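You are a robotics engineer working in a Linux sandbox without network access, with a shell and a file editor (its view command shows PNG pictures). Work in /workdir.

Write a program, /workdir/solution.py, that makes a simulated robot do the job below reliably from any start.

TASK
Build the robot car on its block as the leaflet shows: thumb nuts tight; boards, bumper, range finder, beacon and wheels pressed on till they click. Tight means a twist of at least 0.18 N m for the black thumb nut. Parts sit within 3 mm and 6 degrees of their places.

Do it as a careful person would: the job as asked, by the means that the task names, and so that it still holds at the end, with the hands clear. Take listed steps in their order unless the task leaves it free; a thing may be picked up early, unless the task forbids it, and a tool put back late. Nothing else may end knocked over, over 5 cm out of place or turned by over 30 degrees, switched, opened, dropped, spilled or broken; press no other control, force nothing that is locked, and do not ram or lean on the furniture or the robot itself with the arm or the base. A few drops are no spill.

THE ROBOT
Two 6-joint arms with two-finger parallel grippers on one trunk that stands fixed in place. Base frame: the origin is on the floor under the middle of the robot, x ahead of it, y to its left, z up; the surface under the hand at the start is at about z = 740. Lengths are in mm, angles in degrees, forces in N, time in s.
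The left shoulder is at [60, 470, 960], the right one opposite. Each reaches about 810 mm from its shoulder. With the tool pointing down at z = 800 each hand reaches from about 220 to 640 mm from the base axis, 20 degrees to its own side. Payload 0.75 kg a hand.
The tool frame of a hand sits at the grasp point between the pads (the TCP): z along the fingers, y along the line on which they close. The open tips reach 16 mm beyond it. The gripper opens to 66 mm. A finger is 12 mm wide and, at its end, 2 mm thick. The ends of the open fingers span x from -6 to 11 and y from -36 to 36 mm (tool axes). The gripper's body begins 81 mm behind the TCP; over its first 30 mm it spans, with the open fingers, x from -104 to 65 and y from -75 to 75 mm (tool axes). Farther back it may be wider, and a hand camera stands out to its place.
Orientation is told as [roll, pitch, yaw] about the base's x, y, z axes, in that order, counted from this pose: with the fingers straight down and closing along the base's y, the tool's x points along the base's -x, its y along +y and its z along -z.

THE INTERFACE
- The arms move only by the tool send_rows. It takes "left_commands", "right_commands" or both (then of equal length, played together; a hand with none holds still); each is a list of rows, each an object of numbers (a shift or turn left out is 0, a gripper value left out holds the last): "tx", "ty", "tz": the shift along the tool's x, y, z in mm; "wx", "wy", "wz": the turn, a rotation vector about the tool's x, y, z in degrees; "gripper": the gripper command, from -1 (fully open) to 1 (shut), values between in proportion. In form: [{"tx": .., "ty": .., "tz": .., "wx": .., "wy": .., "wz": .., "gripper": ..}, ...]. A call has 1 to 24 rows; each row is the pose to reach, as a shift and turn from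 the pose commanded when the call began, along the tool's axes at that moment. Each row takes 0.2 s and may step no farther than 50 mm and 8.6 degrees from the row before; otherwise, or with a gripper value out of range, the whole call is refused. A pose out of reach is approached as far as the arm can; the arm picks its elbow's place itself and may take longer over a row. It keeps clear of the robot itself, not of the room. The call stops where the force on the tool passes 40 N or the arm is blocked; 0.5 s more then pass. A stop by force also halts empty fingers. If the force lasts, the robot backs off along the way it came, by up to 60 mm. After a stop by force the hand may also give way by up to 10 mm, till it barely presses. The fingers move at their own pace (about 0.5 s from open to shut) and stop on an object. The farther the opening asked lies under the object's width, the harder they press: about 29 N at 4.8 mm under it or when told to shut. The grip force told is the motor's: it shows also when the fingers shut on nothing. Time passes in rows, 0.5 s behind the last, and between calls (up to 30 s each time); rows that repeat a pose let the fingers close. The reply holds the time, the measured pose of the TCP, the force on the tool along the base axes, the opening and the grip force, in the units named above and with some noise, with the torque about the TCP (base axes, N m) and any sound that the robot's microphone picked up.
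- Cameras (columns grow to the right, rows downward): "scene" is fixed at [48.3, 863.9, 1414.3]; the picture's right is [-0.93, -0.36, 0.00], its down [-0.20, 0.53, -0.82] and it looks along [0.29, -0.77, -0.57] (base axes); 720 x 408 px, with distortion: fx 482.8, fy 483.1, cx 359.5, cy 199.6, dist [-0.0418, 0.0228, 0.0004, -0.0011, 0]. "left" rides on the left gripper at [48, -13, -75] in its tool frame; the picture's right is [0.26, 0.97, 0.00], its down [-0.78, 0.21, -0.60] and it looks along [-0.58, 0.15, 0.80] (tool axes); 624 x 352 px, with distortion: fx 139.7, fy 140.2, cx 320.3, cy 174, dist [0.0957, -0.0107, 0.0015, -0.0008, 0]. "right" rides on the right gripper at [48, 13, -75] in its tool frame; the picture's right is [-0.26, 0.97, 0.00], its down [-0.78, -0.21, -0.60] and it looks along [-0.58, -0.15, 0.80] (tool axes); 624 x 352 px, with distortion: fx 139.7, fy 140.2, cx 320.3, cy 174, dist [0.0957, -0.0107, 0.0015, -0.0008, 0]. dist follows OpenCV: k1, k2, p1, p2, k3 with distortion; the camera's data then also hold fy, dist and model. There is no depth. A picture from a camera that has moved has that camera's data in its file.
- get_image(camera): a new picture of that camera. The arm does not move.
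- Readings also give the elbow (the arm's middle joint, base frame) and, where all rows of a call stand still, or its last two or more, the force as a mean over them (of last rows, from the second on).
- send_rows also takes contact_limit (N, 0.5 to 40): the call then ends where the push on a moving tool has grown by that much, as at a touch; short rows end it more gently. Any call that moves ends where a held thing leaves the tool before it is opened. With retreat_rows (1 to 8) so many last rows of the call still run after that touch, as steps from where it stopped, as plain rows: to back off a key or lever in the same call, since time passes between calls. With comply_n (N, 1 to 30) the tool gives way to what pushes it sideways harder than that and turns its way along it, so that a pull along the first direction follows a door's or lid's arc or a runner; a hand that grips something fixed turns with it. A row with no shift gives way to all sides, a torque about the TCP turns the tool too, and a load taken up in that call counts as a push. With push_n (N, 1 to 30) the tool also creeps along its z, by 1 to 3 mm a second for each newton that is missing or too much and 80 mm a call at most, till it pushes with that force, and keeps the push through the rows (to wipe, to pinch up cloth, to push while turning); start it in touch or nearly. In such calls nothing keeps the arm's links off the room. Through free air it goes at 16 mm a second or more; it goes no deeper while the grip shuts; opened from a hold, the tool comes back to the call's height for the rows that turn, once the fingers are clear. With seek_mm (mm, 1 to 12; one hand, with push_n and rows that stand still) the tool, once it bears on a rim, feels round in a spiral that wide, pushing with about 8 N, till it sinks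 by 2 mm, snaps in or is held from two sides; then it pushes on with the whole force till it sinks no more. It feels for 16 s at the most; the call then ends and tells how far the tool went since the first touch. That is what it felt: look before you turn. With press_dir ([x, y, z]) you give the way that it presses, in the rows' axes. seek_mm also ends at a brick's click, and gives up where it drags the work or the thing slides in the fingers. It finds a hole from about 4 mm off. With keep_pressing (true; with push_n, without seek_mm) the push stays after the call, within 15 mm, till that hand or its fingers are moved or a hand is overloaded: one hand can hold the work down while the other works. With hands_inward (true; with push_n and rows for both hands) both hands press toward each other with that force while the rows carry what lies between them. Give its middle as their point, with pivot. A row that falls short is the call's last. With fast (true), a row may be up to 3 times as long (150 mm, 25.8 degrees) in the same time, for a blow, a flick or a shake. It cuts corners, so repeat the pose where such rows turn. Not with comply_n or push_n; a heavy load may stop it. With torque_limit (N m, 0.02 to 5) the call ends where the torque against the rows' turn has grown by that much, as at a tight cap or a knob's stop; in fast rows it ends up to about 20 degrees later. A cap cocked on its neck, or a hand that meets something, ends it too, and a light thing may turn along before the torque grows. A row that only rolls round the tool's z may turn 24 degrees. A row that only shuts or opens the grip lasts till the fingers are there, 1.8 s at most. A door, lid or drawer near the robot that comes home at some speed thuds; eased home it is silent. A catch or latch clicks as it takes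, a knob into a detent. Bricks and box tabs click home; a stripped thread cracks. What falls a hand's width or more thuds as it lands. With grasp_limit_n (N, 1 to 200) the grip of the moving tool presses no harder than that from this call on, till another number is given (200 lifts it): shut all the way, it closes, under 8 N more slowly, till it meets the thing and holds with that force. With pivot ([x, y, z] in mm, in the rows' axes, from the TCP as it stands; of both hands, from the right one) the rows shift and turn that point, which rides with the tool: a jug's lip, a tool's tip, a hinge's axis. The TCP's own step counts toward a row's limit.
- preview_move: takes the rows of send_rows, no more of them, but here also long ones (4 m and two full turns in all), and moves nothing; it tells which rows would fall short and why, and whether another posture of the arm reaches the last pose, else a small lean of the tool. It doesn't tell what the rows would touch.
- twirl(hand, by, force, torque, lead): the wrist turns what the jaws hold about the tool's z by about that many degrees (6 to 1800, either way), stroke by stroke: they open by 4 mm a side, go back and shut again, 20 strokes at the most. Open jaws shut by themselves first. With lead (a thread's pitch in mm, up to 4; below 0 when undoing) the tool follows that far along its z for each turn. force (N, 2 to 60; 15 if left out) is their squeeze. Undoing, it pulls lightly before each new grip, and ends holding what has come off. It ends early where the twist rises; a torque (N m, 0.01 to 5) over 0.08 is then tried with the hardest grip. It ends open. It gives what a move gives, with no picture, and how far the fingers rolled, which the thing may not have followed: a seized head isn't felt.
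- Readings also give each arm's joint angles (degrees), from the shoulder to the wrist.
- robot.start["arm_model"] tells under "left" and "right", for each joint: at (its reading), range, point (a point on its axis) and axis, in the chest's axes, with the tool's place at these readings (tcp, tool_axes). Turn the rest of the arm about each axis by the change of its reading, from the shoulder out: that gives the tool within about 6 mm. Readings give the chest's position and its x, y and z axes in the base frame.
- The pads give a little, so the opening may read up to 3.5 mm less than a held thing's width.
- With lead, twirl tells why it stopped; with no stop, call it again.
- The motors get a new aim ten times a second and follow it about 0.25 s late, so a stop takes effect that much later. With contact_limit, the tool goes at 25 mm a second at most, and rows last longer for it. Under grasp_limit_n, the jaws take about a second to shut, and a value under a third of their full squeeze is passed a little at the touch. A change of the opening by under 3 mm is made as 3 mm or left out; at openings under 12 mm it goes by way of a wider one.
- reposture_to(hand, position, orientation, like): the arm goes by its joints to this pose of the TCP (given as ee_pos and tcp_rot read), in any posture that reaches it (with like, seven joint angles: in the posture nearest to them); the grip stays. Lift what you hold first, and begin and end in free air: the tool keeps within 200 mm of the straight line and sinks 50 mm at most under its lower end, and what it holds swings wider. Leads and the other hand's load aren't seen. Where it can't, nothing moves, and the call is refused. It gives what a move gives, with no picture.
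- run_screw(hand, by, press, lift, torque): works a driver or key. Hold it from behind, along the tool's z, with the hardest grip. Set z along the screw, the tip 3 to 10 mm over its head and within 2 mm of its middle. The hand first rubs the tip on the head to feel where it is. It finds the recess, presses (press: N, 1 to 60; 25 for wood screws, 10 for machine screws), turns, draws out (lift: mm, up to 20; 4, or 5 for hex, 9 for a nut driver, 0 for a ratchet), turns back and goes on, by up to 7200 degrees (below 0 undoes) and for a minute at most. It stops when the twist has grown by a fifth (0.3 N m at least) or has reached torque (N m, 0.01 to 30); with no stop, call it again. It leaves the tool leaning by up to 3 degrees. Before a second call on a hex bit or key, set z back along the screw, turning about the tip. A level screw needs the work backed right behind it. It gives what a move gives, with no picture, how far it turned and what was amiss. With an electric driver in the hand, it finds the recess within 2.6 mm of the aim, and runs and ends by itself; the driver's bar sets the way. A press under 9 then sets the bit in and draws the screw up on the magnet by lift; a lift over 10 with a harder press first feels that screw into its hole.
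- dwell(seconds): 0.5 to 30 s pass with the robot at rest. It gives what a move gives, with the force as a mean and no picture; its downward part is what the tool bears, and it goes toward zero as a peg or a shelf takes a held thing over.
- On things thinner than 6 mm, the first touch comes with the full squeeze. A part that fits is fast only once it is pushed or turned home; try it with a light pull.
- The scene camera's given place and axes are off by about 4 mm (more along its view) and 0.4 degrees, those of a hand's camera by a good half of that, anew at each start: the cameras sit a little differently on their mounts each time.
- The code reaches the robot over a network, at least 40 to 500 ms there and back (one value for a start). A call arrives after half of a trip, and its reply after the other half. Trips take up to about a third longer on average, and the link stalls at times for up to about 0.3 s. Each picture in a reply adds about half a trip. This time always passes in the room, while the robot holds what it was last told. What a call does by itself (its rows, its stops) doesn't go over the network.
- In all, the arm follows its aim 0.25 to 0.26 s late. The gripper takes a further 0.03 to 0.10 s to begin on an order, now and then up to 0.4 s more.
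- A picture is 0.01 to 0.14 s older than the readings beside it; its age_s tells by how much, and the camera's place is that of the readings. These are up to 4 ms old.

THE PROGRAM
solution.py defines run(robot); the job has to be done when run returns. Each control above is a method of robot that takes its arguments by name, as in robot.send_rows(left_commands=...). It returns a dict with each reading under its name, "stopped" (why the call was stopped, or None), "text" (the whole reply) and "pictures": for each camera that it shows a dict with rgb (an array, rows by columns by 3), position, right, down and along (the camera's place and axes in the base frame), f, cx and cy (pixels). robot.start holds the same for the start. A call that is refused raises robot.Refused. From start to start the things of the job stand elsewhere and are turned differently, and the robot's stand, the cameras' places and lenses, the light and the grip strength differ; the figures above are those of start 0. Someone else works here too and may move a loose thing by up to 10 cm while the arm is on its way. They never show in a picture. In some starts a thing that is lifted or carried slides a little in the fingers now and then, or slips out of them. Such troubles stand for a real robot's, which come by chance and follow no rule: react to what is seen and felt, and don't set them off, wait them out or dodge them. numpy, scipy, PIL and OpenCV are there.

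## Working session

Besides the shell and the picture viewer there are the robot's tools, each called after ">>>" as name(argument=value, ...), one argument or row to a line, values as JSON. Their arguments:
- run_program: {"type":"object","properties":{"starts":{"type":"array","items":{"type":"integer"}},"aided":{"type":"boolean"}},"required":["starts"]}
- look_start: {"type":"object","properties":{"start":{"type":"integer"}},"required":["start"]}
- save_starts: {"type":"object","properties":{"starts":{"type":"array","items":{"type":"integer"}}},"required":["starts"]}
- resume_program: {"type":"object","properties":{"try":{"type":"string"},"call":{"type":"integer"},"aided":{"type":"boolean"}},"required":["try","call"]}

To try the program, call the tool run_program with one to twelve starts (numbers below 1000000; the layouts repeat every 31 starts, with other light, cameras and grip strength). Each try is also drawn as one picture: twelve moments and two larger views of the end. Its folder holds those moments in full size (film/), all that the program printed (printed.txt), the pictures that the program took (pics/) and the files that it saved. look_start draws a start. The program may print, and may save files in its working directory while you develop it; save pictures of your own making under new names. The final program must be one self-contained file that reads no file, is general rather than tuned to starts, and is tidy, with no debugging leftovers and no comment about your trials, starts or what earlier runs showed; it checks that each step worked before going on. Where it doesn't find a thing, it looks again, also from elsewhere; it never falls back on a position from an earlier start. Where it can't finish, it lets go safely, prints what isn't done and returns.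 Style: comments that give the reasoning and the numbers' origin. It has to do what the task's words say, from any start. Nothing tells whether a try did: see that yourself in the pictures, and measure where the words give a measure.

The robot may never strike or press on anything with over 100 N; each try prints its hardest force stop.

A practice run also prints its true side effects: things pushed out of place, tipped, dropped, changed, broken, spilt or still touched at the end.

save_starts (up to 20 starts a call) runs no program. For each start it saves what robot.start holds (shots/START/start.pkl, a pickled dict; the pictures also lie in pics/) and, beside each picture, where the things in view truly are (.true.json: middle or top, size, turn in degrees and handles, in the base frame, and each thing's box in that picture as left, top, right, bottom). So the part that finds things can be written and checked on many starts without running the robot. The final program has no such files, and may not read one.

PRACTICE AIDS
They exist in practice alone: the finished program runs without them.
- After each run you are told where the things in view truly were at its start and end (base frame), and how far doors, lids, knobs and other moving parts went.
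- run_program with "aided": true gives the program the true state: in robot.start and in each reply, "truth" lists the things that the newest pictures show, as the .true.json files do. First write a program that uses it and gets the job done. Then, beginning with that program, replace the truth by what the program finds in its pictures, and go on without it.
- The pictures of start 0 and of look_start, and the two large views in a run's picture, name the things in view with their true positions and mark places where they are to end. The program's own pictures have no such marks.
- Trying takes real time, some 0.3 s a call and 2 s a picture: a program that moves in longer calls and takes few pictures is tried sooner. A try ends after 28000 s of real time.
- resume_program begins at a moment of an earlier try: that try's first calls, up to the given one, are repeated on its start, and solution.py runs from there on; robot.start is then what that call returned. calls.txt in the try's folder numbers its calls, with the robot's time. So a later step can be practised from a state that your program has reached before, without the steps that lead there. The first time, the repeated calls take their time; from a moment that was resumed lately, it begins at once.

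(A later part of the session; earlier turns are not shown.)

```bash
cd /workdir && cat src/e_arm.py src/f_kit.py
```

```text
# ----------------------------------------------------------------------------------------------
# An arm. Its joints are: waist, shoulder, elbow, forearm roll, wrist pitch, tool roll.
# ----------------------------------------------------------------------------------------------

SHOULDERS = {"left": np.array([60.0, 470.0, 960.0]), "right": np.array([60.0, -470.0, 960.0])}
UPPER_ARM, FOREARM, HAND, BEND = 305.85, 300.0, 199.7, 11.23      # from robot.start["arm_model"]
DOWN = np.diag([-1.0, 1.0, -1.0])                                 # the tool at roll, pitch, yaw 0
# Just inside the joints' ranges. The elbow also keeps off the stretched arm and the wrist pitch off
# zero, where the robot would be free to flip the posture.
LOWEST, HIGHEST = np.array([-170, -95, 24, -168, 20, -168]), np.array([170, 69.5, 170, 168, 120, 168])
JOINT_PACE = np.array([7, 4.5, 8, 12, 12, 16])      # degrees a row; faster moves trip the force stop
ROW_SHIFT, ROW_TURN, MOST_ROWS = 45.0, 7.7, 24      # 90 % of what a row may step
# By how many degrees each joint usually trails its aim, measured in free air: by its sag, and by
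# its friction against the way it went. At the shoulder both grow with the arm's reach.
LAG = np.array([[0, 0.11], [-1.3, 0.91], [-0.36, 0.36], [0, 0.26], [-0.05, 0.17], [0, 0.2]])
LAG_SPREAD = np.array([[0.02, 0.02], [0.12, 0.08], [0.08, 0.08], [0.15, 0.07], [0.12, 0.05], [0.08, 0.06]])
SCATTER = np.array([0.45, 0.45, 0.45, 0.12, 0.12, 0.12])      # of where the tool comes to rest
STIFFNESS = np.array([43, 265, 227, 10.4, 37, 10.4])          # N m per radian
FULLY_OPEN = 66.0
PLATFORM = (182, 878)       # x and z of its front edge, with the room that preview_move asks for


def links(side, q):
    """A point on each joint's axis, the axes, and the tool's pose."""
    waist = turn(Z * q[0])
    upper, fore = waist @ turn(Y * (q[1] + BEND)), waist @ turn(Y * (q[1] + q[2]))
    rolled = fore @ turn(Z * q[3])
    R = rolled @ turn(Y * q[4]) @ turn(Z * q[5])
    shoulder = SHOULDERS[side]
    elbow = shoulder + UPPER_ARM * upper[:, 2]
    wrist = elbow + FOREARM * fore[:, 2]
    return (np.array([shoulder, shoulder, elbow, wrist, wrist, wrist]),
            np.array([Z, waist[:, 1], waist[:, 1], fore[:, 2], rolled[:, 1], R[:, 2]]),
            pose(wrist + HAND * R[:, 2], R))


def forward(side, q):
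    return links(side, q)[2]


def backward(side, T):
    """The joint angles of a tool pose, or of an array of them, with the elbow up."""
    x, y, z = np.moveaxis(T[..., :3, 3] - HAND * T[..., :3, 2] - SHOULDERS[side], -1, 0)
    elbow = np.arccos(np.clip((x * x + y * y + z * z - UPPER_ARM ** 2 - FOREARM ** 2) / (2 * UPPER_ARM * FOREARM), -1, 1))
    upper = np.arctan2(np.hypot(x, y), z) - np.arctan2(FOREARM * np.sin(elbow), UPPER_ARM + FOREARM * np.cos(elbow))
    waist = np.arctan2(y, x)
    cw, sw, cp, sp = np.cos(waist), np.sin(waist), np.cos(upper + elbow), np.sin(upper + elbow)
    under, beside, along = (np.stack(v, -1) for v in ((cw * cp, sw * cp, -sp), (-sw, cw, 0 * cw), (cw * sp, sw * sp, cp)))
    tool = np.einsum("...i,...ij->j...", along, T[..., :3, :3])
    roll = np.arctan2((beside * T[..., :3, 2]).sum(-1), (under * T[..., :3, 2]).sum(-1))
    q = np.stack([waist, upper, elbow, roll, np.arccos(np.clip(tool[2], -1, 1)), np.arctan2(tool[1], -tool[0])], -1)
    return np.degrees(q) + (0, -BEND, BEND, 0, 0, 0)


def twists(side, q):
    """The six-step of the tool per degree of each joint, as columns."""
    points, axes, T = links(side, q)
    return np.r_[(np.radians(np.cross(axes, T[:3, 3] - points)) @ T[:3, :3]).T, (axes @ T[:3, :3]).T]


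def leaning(side, position, lean=0.0, spin=0.0):
    """A tool pose whose fingers point down and, by lean, away from the shoulder."""
    away = heading(np.array(position) - SHOULDERS[side])
    return pose(position, turn(Z * away) @ turn(Y * -lean) @ DOWN @ turn(Z * spin))


def camera_pose(picture):
    u, _, v = np.linalg.svd(np.array([picture["right"], picture["down"], picture["along"]], float).T)
    return pose(picture["position"], u @ v)


class Arm:
    """Moves the true tool, not the one that the motors tell of.

    A Kalman filter learns the difference from every picture. Its state is: an offset of each
    joint, a shift of the base, a fixed step at the tool (the camera's mount) and a step that only
    holds near the present posture. A second filter learns each joint's sag and friction, so that
    a move can be aimed beyond its goal by just what the joint will stay behind.
    """

    LOCAL = np.array([0.4, 0.4, 0.4, 0.1, 0.1, 0.1])      # what joint offsets leave unexplained
    UNKNOWN = np.r_[[4, 2, 2, 2, 2, 2], [30, 30, 6], [1, 1, 1, 0.3, 0.3, 0.3], LOCAL]

    def __init__(self, robot, side):
        self.robot, self.side = robot, side
        self.forget()
        self.lag, self.lag_covariance = LAG.ravel().copy(), np.diag(LAG_SPREAD.ravel() ** 2)
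        self.tool = Node("tool", np.eye(4))
        self.fingers = [Node("finger", np.eye(4), finger_model(s), self.tool) for s in SIDES]
        self.q, self.balance, self.blur = None, np.ones(3), 1.1
        self.read(robot.start)
        self.aim, self.held = self.q.copy(), None
        self.told_mount = inverse(forward(side, self.q)) @ camera_pose(robot.start["pictures"][side])
        self.camera = Node("camera", self.told_mount, parent=self.tool)

    # What the readings mean.

    def forget(self):
        self.error, self.covariance = np.zeros(21), np.diag(self.UNKNOWN ** 2)

    def true_pose(self, q):
        e = self.error
        return shifted(forward(self.side, q + e[:6]), e[6:9]) @ step(e[9:15] + e[15:])

    def joints(self, T):
        """The readings at which the true tool has the pose T."""
        e = self.error
        return backward(self.side, pose(-e[6:9]) @ T @ inverse(step(e[9:15] + e[15:]))) - e[:6]

    def reaches(self, T, margin=0.0):
        q = self.joints(T)
        return np.all((q > LOWEST + margin) & (q < HIGHEST - margin), -1)

    def over_platform(self, q, points):
        """How far these points of the tool keep from the arms' platform, as the robot reckons it."""
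        return (apply(forward(self.side, q), points)[:, ::2] - PLATFORM).max(1).min()

    def read(self, reply):
        angles = Rotation.from_euler("xyz", reply[self.side + "_tcp_rot"], degrees=True)
        self.reply, self.width = reply, reply[self.side + "_grip_width"]
        self.stand(backward(self.side, pose(reply[self.side + "_ee_pos"], angles.as_matrix() @ DOWN)), self.width)

    def stand(self, q, width):
        """Put the nodes where they are at these readings. The local error fades over 40 degrees."""
        if self.q is not None:
            kept = np.r_[np.ones(15), np.full(6, np.exp(-norm(q - self.q) / 40))]
            self.error *= kept
            self.covariance = self.covariance * np.outer(kept, kept) + np.diag((1 - kept ** 2) * self.UNKNOWN ** 2)
        self.q, self.tool.T = q, self.true_pose(q)
        for s, finger in zip(SIDES, self.fingers):
            finger.T = flat(0, s * width / 2, 0)

    def look(self):
        picture = self.robot.get_image(camera=self.side)["pictures"][self.side]
        self.stand(backward(self.side, camera_pose(picture) @ inverse(self.told_mount)), self.width)
        return picture

    def view(self, picture=None):
        return View(picture or self.look(), self.camera, self.balance, self.blur)

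    def sight(self, view, nodes, free, wanted, reaches=(6, 3), guess=None):
        """Fit a picture with the tool free too, and learn from where the tool turns out to be."""
        before = self.true_pose(self.q)
        J = np.c_[twists(self.side, self.q + self.error[:6]), np.r_[before[:3, :3].T, np.zeros((3, 3))],
                  np.eye(6), np.eye(6)]
        S = J @ self.covariance @ J.T
        self.tool.expected, self.tool.covariance = before, S
        self.tool.T = before if guess is None else guess
        agreement = fit([view], nodes, [self.tool] + free, wanted, reaches)
        gain = self.covariance @ J.T @ np.linalg.inv(S)
        self.covariance = self.covariance - gain @ (S - self.tool.covariance) @ gain.T
        for _ in range(3):
            self.error = self.error + gain @ step_of(inverse(self.true_pose(self.q)) @ self.tool.T)
        return agreement

    # Moving.

    def anchor(self):
        """Make the commanded pose known again: rows count from it, and no reading tells it."""
        self.aim = self.q + self.trailing(self.q, np.zeros(6)) @ self.lag
        T = forward(self.side, self.aim)
        angles = Rotation.from_matrix(T[:3, :3] @ DOWN).as_euler("xyz", degrees=True)
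        self.read(self.robot.reposture_to(hand=self.side, position=T[:3, 3].tolist(), orientation=angles.tolist(),
                                          like=list(map(float, self.reply[self.side + "_joint angles"]))))

    def send(self, aims, width=None, **options):
        """Send joint aims as rows. Returns why the robot stopped, or None."""
        for first in range(0, len(aims), MOST_ROWS):
            part, origin = aims[first:first + MOST_ROWS], inverse(forward(self.side, self.aim))
            rows = [dict(zip(("tx", "ty", "tz", "wx", "wy", "wz"), step_of(origin @ forward(self.side, q)).tolist()))
                    for q in part]
            if width is not None:
                for row in rows:
                    row["gripper"] = float(np.clip(1 - 2 * width / FULLY_OPEN, -1, 1))
            self.read(self.robot.send_rows(**{self.side + "_commands": rows}, **options))
            self.aim = np.array(part[-1])
            if stopped := self.reply["stopped"]:
                self.aim = self.q.copy()
                return stopped
            if "out of reach" in self.reply["text"]:
                self.anchor()
                return "out of reach"
        return None

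    def follow(self, path, pace=1.0, width=None, free=True):
        """Run through a list of joint readings, easing in and out. In free air, learn from the end."""
        path = np.array(path)
        if (path[-1] < LOWEST - 4).any() or (path[-1] > HIGHEST + (4, 0.7, 4, 4, 4, 4)).any():
            return "out of reach"
        poses = [forward(self.side, q) for q in path]
        steps = np.abs([step_of(inverse(a) @ b) for a, b in zip(poses, poses[1:])])
        rows = np.max([np.linalg.norm(steps[:, :3], axis=1) / ROW_SHIFT, np.linalg.norm(steps[:, 3:], axis=1) / ROW_TURN,
                       (np.abs(np.diff(path, axis=0)) / JOINT_PACE).max(1)], 0)
        times = np.r_[0, np.cumsum(rows + 1e-6)] / (0.9 * pace)
        count = int(np.ceil(times[-1] + min(2.5, 1.5 * times[-1])))
        speed = np.minimum(3, np.minimum(np.arange(1, count + 1), np.arange(count, 0, -1)))
        at = np.cumsum(speed) / speed.sum() * times[-1]
        aims, last, way = [], self.q, np.zeros(6)
        ahead = self.aim - self.q
        for q in np.array([np.interp(at, times, joint) for joint in path.T]).T:
            moves = np.abs(q - last) > 0.04
            way = np.where(moves, np.sign(q - last), way)
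            ahead = np.where(moves, self.trailing(q, way) @ self.lag, ahead)
            last = np.where(moves, q, last)
            aims.append(np.minimum(last + ahead, HIGHEST + (6, 0.3, 6, 6, 5, 6)))
        travel = norm((path[-1] - path[0])[:5])
        self.lag_covariance += np.diag((LAG_SPREAD * (1, 0.4)).ravel() ** 2) * (0.01 + travel / 100)
        stopped = self.send(aims + aims[-1:], width)
        if free and not stopped:
            self.learn_lag(way)
        return stopped

    def learn_lag(self, way):
        """Each joint that has moved now trails its aim by its sag and half its dead band."""
        moved = np.nonzero(way)[0]
        H = self.trailing(self.q, way)[moved]
        to_joints = np.linalg.inv(twists(self.side, self.q))[moved] * SCATTER
        S = H @ self.lag_covariance @ H.T + to_joints @ to_joints.T + np.eye(len(moved)) * 0.06 ** 2
        gain = self.lag_covariance @ H.T @ np.linalg.inv(S)
        surprise = (self.aim - self.q)[moved] - H @ self.lag
        if surprise @ np.linalg.solve(S, surprise) < 25:          # else something was touched
            self.lag += gain @ surprise
            self.lag_covariance -= gain @ H @ self.lag_covariance

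    def trailing(self, q, way):
        """The matrix that turns the lag's twelve numbers into degrees at each joint."""
        points, _, T = links(self.side, q)
        masses = np.array([points[2], points[3], T[:3, 3] - 130 * T[:3, 2]]) - points[0]
        lever = (masses @ turn(Z * q[0])[:, 0]) @ (0.6, 0.55, 1.0) / 1000      # 1 near the full reach
        rows = np.c_[np.ones(6), way]
        rows[1] *= lever, 0.17 + 0.83 * lever
        return block_diag(*rows)

    def motions(self, q, point):
        """The shift of a point of the room that rides with the tool, and the turn, per degree of each joint."""
        points, axes, _ = links(self.side, q + self.error[:6])
        return np.r_[np.radians(np.cross(axes, point - self.error[6:9] - points)).T, axes.T]

    def bearing(self, q, point, force):
        """How far beyond q the joints have to aim for the tool to push with a force at a point."""
        return np.degrees(np.degrees(self.motions(q, point)[:3].T @ force / 1000) / STIFFNESS)

    def arc(self, goal, start=None):
        """The path on which all joints turn evenly."""
        return np.linspace(self.q if start is None else self.joints(start), self.joints(goal), 16)

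    def line(self, goal, start=None):
        """The path on which the tool goes straight."""
        start = self.true_pose(self.q) if start is None else start
        six = step_of(inverse(start) @ goal)
        return np.array([self.joints(start @ step(six * share)) for share in np.linspace(0, 1, 12)])

    def miss(self, goal, point=(0, 0, 0)):
        """How far a point of the tool is from where it would be at the goal, in the room's axes."""
        return apply(goal, point) - apply(self.tool.T, point)

    def settle(self, goal, tolerance=(0.3, 0.3, 0.6), point=(0, 0, 0), tries=6, free=True):
        for _ in range(tries):
            if norm(self.miss(goal, point) / tolerance) < 1 and norm(turn_of(inverse(goal) @ self.tool.T)) < 0.7:
                return True
            if self.follow(self.line(goal), 0.4, free=free):
                return False
        return norm(self.miss(goal, point) / tolerance) < 1

    def grip(self, width, **options):
        return self.send([self.aim], width, **options)


# ----------------------------------------------------------------------------------------------
# The parts: their places in the car and where they can be gripped.
# ----------------------------------------------------------------------------------------------

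CHASSIS_TOP = 783.8
DECK_TOP = 44.5
ON_BACK = turn(Y * -90)
PINCH = np.array([2.6, 0.0, 14.0])      # the middle of the fingertips' faces, in the tool's axes


class Grip:
    """A pose of the tool in a part's frame, the width held there and the opening to come with."""

    def __init__(self, T, width, spare, cost):
        self.T, self.width, self.opening, self.cost = T, width, min(width + spare, FULLY_OPEN), cost


def pinches(axis, width, places, spare=14.0, cost=0.0):
    """All grips that close along an axis on one of these places; the first place is the best."""
    grips = []
    for place, y, angle in itertools.product(places, (axis, -axis), range(0, 360, 6)):
        z = turn(axis * angle) @ (Y if axis[2] else Z)
        R = np.c_[np.cross(y, z), y, z]
        grips.append(Grip(pose(place - R @ PINCH, R), width, spare, cost + 0.04 * norm(np.subtract(place, places[0]))))
    return grips


class Part(Node):
    """seat is its place on the chassis, and entry how far above that it meets its guides or stud.
    It looks the same every period degrees about its axis (0: it is round). lying is how it is
    turned when it lies on the table as it came, on a stand if it is raised."""

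    def __init__(self, name, solids, seat, entry, grips, period=360, axis=Z, clicks=False, lying=np.eye(3), raised=0.0):
        super().__init__(name, np.eye(4), solids)
        self.seat, self.entry, self.grips, self.period, self.axis = flat(*seat), entry, grips, period, axis
        self.clicks, self.lying, self.raised = clicks, lying, raised
        self.skin = surface(solids, 90)
        self.size = np.sqrt(self.skin[3] * len(self.skin[0]))
        self.found = self.fitted = False

    def resting(self, R):
        """Its pose when it lies on the table, turned by R, with its middle over the origin."""
        return pose((*-(R @ self.middle)[:2], TABLE_TOP + self.raised - (self.corners @ R[2]).min()), R)

    def twins(self, T):
        return [T @ pose(R=turn(self.axis * angle)) for angle in range(0, 360, self.period or 12)]


def spread(xs, ys, zs):
    return list(itertools.product(xs, ys, zs))


def kit():
    """In the leaflet's order."""
    motor = pinches(Y, 18.2, [(4, 0, 14), (9, 0, 16)]) + pinches(Z, 21.6, [(6, 0, 11)], cost=1)
    nut = pinches(Y, 25.4, [(0, 0, 10)])
    wheel = pinches(Y, 25.4, [(0, 0, 27)])
    # The deck is wider than the jaws. They take the guides at both ends of the breadboard's bay,
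    # one finger in the gap of 5 mm behind the rear one.
    deck = pinches(X, 49.8, spread([-36.3], (35.5, -35.5), (7.5, 8.5, 9.5)), spare=4.4)
    for grip in deck:
        grip.cost = 0.3 * (apply(grip.T, PINCH)[2] - 7.5)
    return [
        Part("left motor", motor_model(1), (57.65, 42, 0), 8, motor),
        Part("right motor", motor_model(-1), (57.65, -42, 0), 8, motor),
        Part("cell pack", cells_model(), (5, 0, 0), 9, pinches(X, 29.6, spread([0], (0, 10, -10), [17]))
             + pinches(Y, 57.8, [(0, 0, 17)], cost=1) + pinches(Z, 29.6, [(0, 0, 15)], cost=1), 180),
        Part("motor clamp", clamp_model(), (75, 0, 17), 40,
             pinches(X, 22.4, spread([0], (0, 12, -12, 24, -24), (5.5, 7))), 180),
        Part("bumper", bumper_model(), (-102, 0, 0), 5, pinches(X, 17.5, spread([-2], (0, 12, -12), [13]))
             + pinches(Z, 19.8, [(0, 0, 10)], cost=1), clicks=True),
        Part("driver board", driver_model(), (-41, 0, 0), 6, pinches(X, 43, spread([0], [0], (4, 5.5)))
             + pinches(Y, 43, spread([0], [0], (4, 5.5))), clicks=True),
        Part("long spacer", spacer_model(40), (-75, 0, 0), 57, pinches(Y, 15.6, [(0, 0, 28), (0, 0, 20)]), 0),
        Part("short spacer", spacer_model(13), (75, 0, 27), 30, pinches(Y, 15.6, [(0, 0, 7.5)]), 0),
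        Part("deck", deck_model(), (0, 0, 40), 17, deck, raised=20),
        Part("front nut", nut_model(), (-75, 0, DECK_TOP), 12.5, nut, 0),
        Part("rear nut", nut_model(), (75, 0, DECK_TOP), 12.5, nut, 0),
        Part("controller board", controller_model(), (27.2, 0, DECK_TOP), 5,
             pinches(X, 60.6, spread([0], (0, 10, -10, 20, -20), (4.5, 6))), clicks=True),
        Part("breadboard", breadboard_model(), (-35.85, 0, DECK_TOP), 5,
             pinches(X, 44, spread([0], (0, 6, -6, 12, -12), (5.5, 7))), clicks=True),
        Part("battery", battery_model(), (101.15, 0, DECK_TOP), 18, pinches(Y, 26, [(0, 0, 32), (0, 0, 25), (0, 0, 39)])
             + pinches(X, 17, [(0, 0, 32), (0, 0, 25)]), 180),
        Part("beacon", beacon_model(), (-74.8, -30, DECK_TOP), 5, pinches(Y, 16.2, [(0, 0, 20)]), 0,
             clicks=True, lying=ON_BACK),
        Part("range finder", finder_model(), (-103.2, 0, DECK_TOP), 5, pinches(Y, 44.8, [(2, 0, 18.2)]),
             clicks=True, lying=ON_BACK),
        Part("left wheel", wheel_model(1), (78.7, 70, 11), 7, wheel, 0, Y, clicks=True),
        Part("right wheel", wheel_model(-1), (78.7, -70, 11), 7, wheel, 0, Y, clicks=True)]
```

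```bash
cd /workdir && cat src/g_bench.py src/h_plan.py
```

```text
# ----------------------------------------------------------------------------------------------
# The bench: calibrating both arms on the chassis and finding the parts.
# ----------------------------------------------------------------------------------------------

# Poses of the right hand as (place, lean, spin); the left hand mirrors them. From the overview the
# middle of the table shows clear of the fingers; the survey's views together cover its own half.
PARKED = ((280, -470, 1000), 0, 0)
OVERVIEW = ((400, -110, 975), 28, -55)
SURVEY = (((520, -200, 930), 0, -120), ((440, -440, 930), 0, -100), ((300, -220, 930), 0, 0),
          ((280, -120, 930), 0, 60), ((560, -80, 930), 35, 120), ((600, -360, 930), 35, 120),
          ((440, -400, 930), 20, 120))
TABLE_AREA = (200, 800), (-580, 580)       # y from the chassis, which stands in the table's middle
AGREES = 0.2            # edges of the right model agree by 0.3 to 0.8, those of a wrong one by about 0.1
ON_TABLE = (6, 6, 0.3, 0.2, 0.2, 8)        # how a thing found on the table may be off: in x, y and yaw


class Failed(Exception):
    """A step didn't work, for the reason given."""


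def station(side, place, lean, spin):
    mirror = 1 if side == "right" else -1
    return leaning(side, np.multiply(place, (1, mirror, 1)), lean, spin * mirror)


class Bench:
    """What is known of the room. Its frame is the base's as the first arm reads it over the chassis."""

    def __init__(self, robot):
        self.arms = [Arm(robot, side) for side in ("right", "left")]
        self.table = Node("table", np.eye(4), [box((190, 920), (-620, 620), (700, TABLE_TOP), TABLE)])
        self.chassis = Node("chassis", np.eye(4), chassis_model())
        self.block = Node("block", np.eye(4), block_model(), self.chassis)
        self.studs = Node("studs", np.eye(4), stud_model(), self.chassis)
        self.leaflet = Node("leaflet", np.eye(4), leaflet_model())
        self.fixed = [self.table]
        self.unseen = [Node("shanks", np.eye(4), [rod((s * 75, 0), 3.1, (0, 44), LIGHT) for s in SIDES], self.chassis)]
        self.parts = kit()

    def part(self, name):
        return next(p for p in self.parts if p.name == name)

    def known(self):
        return self.fixed + [p for p in self.parts if p.found]

    def car(self):
        return [self.block, self.chassis] + [p for p in self.parts if p.fitted]

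    def viewpoint(self, arm, target, away, spin):
        """The most upright pose from which the target shows just clear of the fingertips."""
        for lean in range(0, 60, 5):
            R = leaning(arm.side, target, lean, spin)[:3, :3]
            T = pose(target - R @ (35, 0, away), R)
            if arm.reaches(T, 3):
                return T
        return None

    def adapt(self, arm, picture):
        """Learn a camera's colour cast from the table, and its mount and blur from the fingers."""
        e = Evidence(arm.view(picture), [self.table], arm.fingers)
        index, shows = e.pixels(apply(inverse(e.view.camera.T), lattice((300, 640), (-400, 400), 10) + Z * TABLE_TOP))
        arm.balance = arm.balance * TABLE / np.median(e.view.image.reshape(-1, 3)[index[shows]], 0)
        view, across = arm.view(picture), range(-6, 7, 2)
        arm.camera.expect((4, 4, 6, 0.05, 0.05, 0.05))
        snap(view, arm.fingers, arm.fingers, arm.camera,
             np.array(list(itertools.product(across, across, range(-12, 13, 2), [0], [0], [0])), float), 24)
        fit([view], arm.fingers, [arm.camera], arm.fingers, (12, 8, 5, 3))

        def likeness(blur):
            view.blur = blur
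            best = np.sort(Edges(view, arm.fingers, arm.fingers, 2).correlation.max(1))
            return best[-len(best) // 3:].mean()

        arm.blur = max((0.7, 0.9, 1.2, 1.5, 1.9), key=likeness)

    def sight_car(self, arm, view, reaches=(6, 3), guess=None):
        agreement = arm.sight(view, self.known() + arm.fingers, [], self.car(), reaches, guess)
        return agreement[self.chassis][0]

    def calibrate(self, arm):
        """Find the chassis, then look at it in different postures to part the joints' offsets."""
        place, lean, spin = OVERVIEW
        for shift in ((0, 0, 0), (-40, 30, 20), (40, -30, 0)):
            arm.follow(arm.arc(station(arm.side, np.add(place, shift), lean, spin)), width=FULLY_OPEN)
            picture = arm.look()
            self.adapt(arm, picture)
            view = arm.view(picture)
            score, T = search([Evidence(view, [self.table], arm.fingers)], surface(self.chassis.solids, 300),
                              [flat(0, 0, CHASSIS_TOP)], range(-12, 13, 6), lattice((420, 640), (-170, 170), 6))
            if T is None:
                continue
            if self.chassis not in self.fixed:
                self.chassis.T, self.table.T = flat(*T[:3, 3]), flat(0, T[1, 3], 0)
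                self.fixed += [self.block, self.chassis, self.studs]
            # First by its outline alone: from far off, one guide would be taken for the next.
            outline = [self.block, Node("plate", np.eye(4), self.chassis.solids[:2], self.chassis)]
            arm.sight(view, [self.table] + outline + arm.fingers, [], outline, (20, 20, 14, 10, 6),
                      self.chassis.T @ inverse(T) @ arm.tool.T)
            arm.covariance = np.diag(arm.UNKNOWN ** 2)      # that step was too long to be linear
            agreement = self.sight_car(arm, view, (6, 4, 3))
            note("chassis", arm.side, score, step_of(T), agreement, arm.error[:9], arm.blur)
            if agreement > 0.25:
                break
            arm.forget()
        else:
            raise Failed("the chassis wasn't found")
        evidence = [Evidence(view, self.known(), arm.fingers)]
        across = wrap(heading(self.chassis.T[:3, 3] - SHOULDERS[arm.side]) + 90, 180)
        for spin in (-across, 180 - across):
            T = self.viewpoint(arm, self.chassis.T[:3, 3], 130, wrap(spin))
            if T is not None:
                evidence.append(self.glance(arm, T, (10, 6, 3)))
        return evidence

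    def glance(self, arm, T, reaches=(5, 3)):
        arm.follow(arm.arc(T), width=FULLY_OPEN)
        view, before = arm.view(), arm.tool.T
        agreement = self.sight_car(arm, view, reaches)
        note("glance", arm.side, agreement, step_of(inverse(before) @ arm.tool.T))
        return Evidence(view, self.known(), arm.fingers)

    def park(self, arm):
        arm.follow(arm.arc(station(arm.side, *PARKED)))

    def survey(self):
        evidence = []
        for arm in self.arms:
            arm.anchor()
        self.park(self.arms[1])
        for arm in self.arms:
            evidence += self.calibrate(arm)
            evidence += [self.glance(arm, station(arm.side, *s)) for s in SURVEY]
            self.park(arm)
        return evidence

    def fit_on_table(self, node, T, evidence, reaches=(5, 3), count=3):
        """Put a thing where a search saw it and fit it to the nearest pictures that show it."""
        node.T, node.parent = T, None
        middle = apply(T, node.middle)
        showing = [e.view for e in evidence if e.pixels(apply(inverse(e.view.camera.T), middle))[1]]
        views = sorted(showing, key=lambda view: norm(view.camera.T[:3, 3] - middle))[:count]
        node.expect(ON_TABLE, pose(middle))
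        return fit(views, [n for n in self.known() if n is not node] + [node], [node], [node], reaches)[node][0]

    def explain(self, node, evidence):
        for e in evidence:
            e.explain(self.known(), e.view.window([node], 4))

    def find_leaflet(self, evidence):
        """Its lower edge is a line with bare table before it and at its ends, and none behind it."""
        cells = lattice((540, 900), (-540, 540), 6)
        odd = oddness(evidence, cells + Z * (TABLE_TOP + 2)).reshape(61, -1)
        behind = lattice((6, 30), (-204, 204), 12)
        bare = np.vstack([lattice((-18, -6), (-204, 204), 12), lattice((0, 12), (-246, -222), 6),
                          lattice((0, 12), (222, 246), 6)])
        shifts, best = lattice((620, 800), (-240, 240), 6), (0.3, None)
        for yaw in range(-24, 25, 2):
            at = [((shifts[:, None] + apply(flat(0, 0, 0, yaw), p) - cells[0]) / 6 + 0.5).astype(int) for p in (behind, bare)]
            inside, outside = (odd[i[..., 0].clip(0, 60), i[..., 1]].mean(1) for i in at)
            k = (inside - outside).argmax()
            best = max(best, (inside[k] - outside[k], flat(*shifts[k, :2], TABLE_TOP, yaw)), key=lambda b: b[0])
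        if best[1] is not None:
            agreement = self.fit_on_table(self.leaflet, best[1], evidence, (10, 6, 4), 5)
            note("leaflet", best[0], agreement, step_of(best[1]), step_of(self.leaflet.T))
            self.fixed.append(self.leaflet)
            self.explain(self.leaflet, evidence)

    def guess(self, part, evidence, shifts):
        """Search for a part; returns its score and pose."""
        upright = part.period == 0 and (part.lying @ part.axis)[2] > 0.9
        return search(evidence, part.skin, [part.resting(part.lying)], [0] if upright else range(0, part.period or 360, 15), shifts)

    def confirm(self, part, T, evidence):
        """Fit a guess, and the same turned end for end. The part counts as found if its edges agree."""
        middle, fits = pose(apply(T, part.middle)), []
        for yaw in (0, 180) if part.period == 360 else (0,):
            agreement = self.fit_on_table(part, middle @ flat(0, 0, 0, yaw) @ inverse(middle) @ T, evidence)
            fits.append((agreement, part.T))
        part.agreement, part.T = max(fits, key=lambda f: f[0])
        part.found = part.agreement > AGREES
        if part.found:
            self.explain(part, evidence)
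        return part.found

    def find_all(self, evidence):
        """What explains the most comes first, so that no small part is seen in a corner of a big one."""
        self.find_leaflet(evidence)
        shifts = {part: lattice(*TABLE_AREA, 5) + Y * self.chassis.T[1, 3] for part in self.parts}
        guesses, tries = {}, dict.fromkeys(self.parts, 4)
        while wanted := [p for p in self.parts if not p.found and tries[p]]:
            for part in wanted:
                if part not in guesses:
                    guesses[part] = self.guess(part, evidence, shifts[part])
            part = max(wanted, key=lambda p: (guesses[p][0] - 0.15) * p.size)
            part.score, T = guesses.pop(part)
            tries[part] -= 1
            if T is None:
                tries[part] = 0
            elif self.confirm(part, T, evidence):
                guesses = {p: g for p, g in guesses.items() if g[1] is None
                           or norm(apply(g[1], p.middle) - part.centre()) > (p.size + part.size) / 2}
            else:
                note("not", part.name, part.score, part.agreement, T[:3, 3])
                shifts[part] = shifts[part][np.linalg.norm((shifts[part] - apply(T, part.middle))[:, :2], axis=1) > 20]
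        for kind in ("motor", "wheel"):                       # each lies on the side that it goes on
            left, right = self.part("left " + kind), self.part("right " + kind)
            if left.found and right.found and left.centre()[1] < right.centre()[1]:
                left.T, right.T = right.T, left.T


# ----------------------------------------------------------------------------------------------
# Planning: which hand takes a part how, and where it is set down if one grip can't do it all.
# ----------------------------------------------------------------------------------------------

def finger_points(s):
    """Points on a finger: rings round the wedge, close together at its tip, and some on the rest."""
    wedge, *rest = finger_model(s)
    tip, waist = wedge.corners[[0, 1, 3, 2]], wedge.corners[[4, 5, 7, 6]]
    rings = [tip + (waist - tip) * share for share in (0, 0.05, 0.1, 0.17, 0.25, 0.35, 0.47, 0.6, 0.8, 1)]
    return np.vstack([ring + (np.roll(ring, 1, 0) - ring) * share for ring in rings for share in (0, 1 / 3, 2 / 3)]
                     + [surface(rest, 60)[0]] + [solid.corners for solid in rest])


# The rail, the hand camera, the housing opposite it and the wrist, within the span that the task tells.
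BODY = [box((-25, 25), (-75, 75), (-111, -81), DARK), box((25, 66), (-30, 30), (-111, -70), DARK),
        box((-104, -25), (-35, 35), (-135, -90), DARK), box((-35, 35), (-35, 35), (-240, -111), DARK)]
FINGER_POINTS = [finger_points(s) for s in SIDES]
BODY_POINTS = np.vstack([surface(BODY, 200)[0]] + [solid.corners for solid in BODY])
STEEPEST = 62.0         # degrees from upright; beyond it the rail meets the table
RELEASE = 5.0           # mm that the jaws open to let go
LIFT, HOVER = 22.0, 14.0    # mm that a part is lifted off the table, and held over its entry
STANDOFF = 45.0         # mm from which the hand looks at a thing and comes in


def hand_points(opening):
    """The hand's outside, and the room each point needs: more, the farther it is from the tips."""
    points = np.vstack([p + Y * s * opening / 2 for s, p in zip(SIDES, FINGER_POINTS)] + [BODY_POINTS])
    return points, np.minimum(0.06 * (16 - points[:, 2]), 7)


def clearance(obstacles, points, margins=0.0, enough=15.0):
    """The least room between these points and the obstacles, beyond the margins."""
    margins, least = np.broadcast_to(margins, len(points)), enough
    for node in obstacles:
        p = apply(inverse(node.world()), points)
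        near = np.maximum(node.low - p, p - node.high).max(1) - margins < least
        if near.any():
            least = min(least, (distance(node.solids, p[near]) - margins[near]).min())
    return least


def backed(T, by):
    return T @ flat(0, 0, -by)


def strain(arm, tools, rise):
    """How awkward it is for an arm to take these poses and to rise from them; inf if it can't.
    Near the stretched arm a millimetre takes degrees of the shoulder, which has the most friction."""
    raised = tools.copy()
    raised[..., 2, 3] += rise
    q = arm.joints(np.array([tools, raised]))
    lean = np.degrees(np.arccos(np.clip(-tools[..., 2, 2], -1, 1)))
    room = np.minimum(q - LOWEST, HIGHEST - q).min((0, -1))
    cost = ((lean / 45) ** 2 + (q[0, ..., 5] / 250) ** 2 + 5 / (np.abs(room) + 1)
            + 4 * np.exp((LOWEST[2] - q[..., 2].min(0)) / 12))
    return np.where((lean < STEEPEST) & (room > 1.2), cost, np.inf)


class Leg:
    """One hand carries a part, held by a grip, from one pose to another."""

    def __init__(self, arm, grip, start, end, last):
        self.arm, self.grip, self.start, self.end, self.last = arm, grip, start, end, last


def cheapest(arms, part, stops, goals, obstacles):
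    """The first leg of the cheapest chain of up to three from where the part is to one of the goals.

    cost holds a row for each pose of the part and a column for each hand and grip. Room for the
    hand is dear to work out, so it is only added where the cheapest chain passes.
    """
    starts = part.twins(part.world())
    poses = np.array(starts + stops + goals)
    kind = np.repeat([0, 1, 2], [len(starts), len(stops), len(goals)])
    tools = poses[:, None] @ np.array([grip.T for grip in part.grips])
    outline = hand_points(30)[0]
    outline = outline[ConvexHull(outline).vertices]
    above = (tools[..., 2, :3] @ outline.T).min(-1) + tools[..., 2, 3] > TABLE_TOP
    rise = np.where(kind == 2, part.entry + HOVER, LIFT)[:, None]
    cost = np.hstack([np.where(above, strain(arm, tools, rise), np.inf) + [grip.cost for grip in part.grips]
                      for arm in arms])
    checked = np.zeros(tools.shape[:2], bool)
    ghost = Node("ghost", np.eye(4), part.solids)
    while True:
        total, trail, best = np.where(kind == 0, 0.0, np.inf), [], (np.inf, 0, 0)
        for depth in range(3 if stops else 1):
            taken = total[:, None] + cost
            left = taken.min(0) + cost + 3                       # each leg is a risk of its own
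            trail.append((taken.argmin(0), left.argmin(1)))
            total = left.min(1)
            end = np.where(kind == 2, total, np.inf).argmin()
            best = min(best, (total[end] if kind[end] == 2 else np.inf, depth, end))
            total[kind != 1] = np.inf
        if not np.isfinite(best[0]):
            return np.inf, None
        chain, end = [], best[2]
        for came_from, held_by in trail[best[1]::-1]:
            chain.append((came_from[held_by[end]], held_by[end], end))
            end = chain[-1][0]
        fresh = {(row, column % len(part.grips)) for a, column, b in chain for row in (a, b)
                 if not checked[row, column % len(part.grips)]}
        if not fresh:
            a, column, b = chain[-1]
            arm, grip = divmod(column, len(part.grips))
            return best[0], Leg(arms[arm], part.grips[grip], poses[a], poses[b], kind[b] == 2)
        for row, k in fresh:
            grip, ghost.T = part.grips[k], poses[row]
            points, margins = hand_points(min(grip.opening, grip.width + RELEASE) if kind[row] == 2 else grip.opening)
            swept = np.vstack([apply(backed(tools[row, k], by), points) for by in (0, 20, STANDOFF)])
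            room = clearance(obstacles, swept, np.tile(margins, 3), 4.0)
            own = clearance([ghost], swept, 0.0, 4.0)
            cost[row, k::len(part.grips)] += np.inf if min(room, own) < 0.3 else 0.25 * (4 - room) + max(1.5 - own, 0)
            for i, arm in enumerate(arms):
                if arm.over_platform(arm.joints(tools[row, k]), np.vstack([points, points - Z * STANDOFF])) < 3:
                    cost[row, k + i * len(part.grips)] = np.inf
            checked[row, k] = True


def free_spots(part, obstacles, count=3):
    """Places on the table, near both arms, with room for the part and the fingers round it."""
    radius = norm((part.high - part.low)) / 2 + 12
    ring = np.array([(*p, TABLE_TOP + z) for r in np.arange(5, radius + 8, 8) for p in circle((0, 0), r, 24) for z in (4, 22)])
    places = lattice((270, 450), (-195, 195), 15)
    worth = np.array([clearance(obstacles, ring + place, 0.0, 40.0) for place in places])
    worth = np.where(worth > 0, worth - 0.12 * np.linalg.norm(places - (330, 0, 0), axis=1), -np.inf)
    spots = []
    while len(spots) < count and np.isfinite(worth.max()):
        spots.append(places[worth.argmax()])
        worth[np.linalg.norm(places - spots[-1], axis=1) < 60] = -np.inf
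    return spots


def plan(arms, part, seat, obstacles):
    """The next leg of a part's way to its seat. obstacles[0] is the table."""
    cost, leg = cheapest(arms, part, [], part.twins(seat), obstacles)
    if cost > 9.5:                                               # two legs cost 9 or so at best
        rests = [part.world()[:3, :3]] + ([np.eye(3)] if part.world()[2, 2] < 0.7 and part.axis[2] else [])
        stops = [flat(*spot, yaw) @ shifted(part.resting(R), -Z * part.raised) for spot in free_spots(part, obstacles[1:])
                 for R in rests for yaw in range(0, 360, 15)]
        cost, leg = cheapest(arms, part, stops, part.twins(seat), obstacles)
    return cost, leg
```

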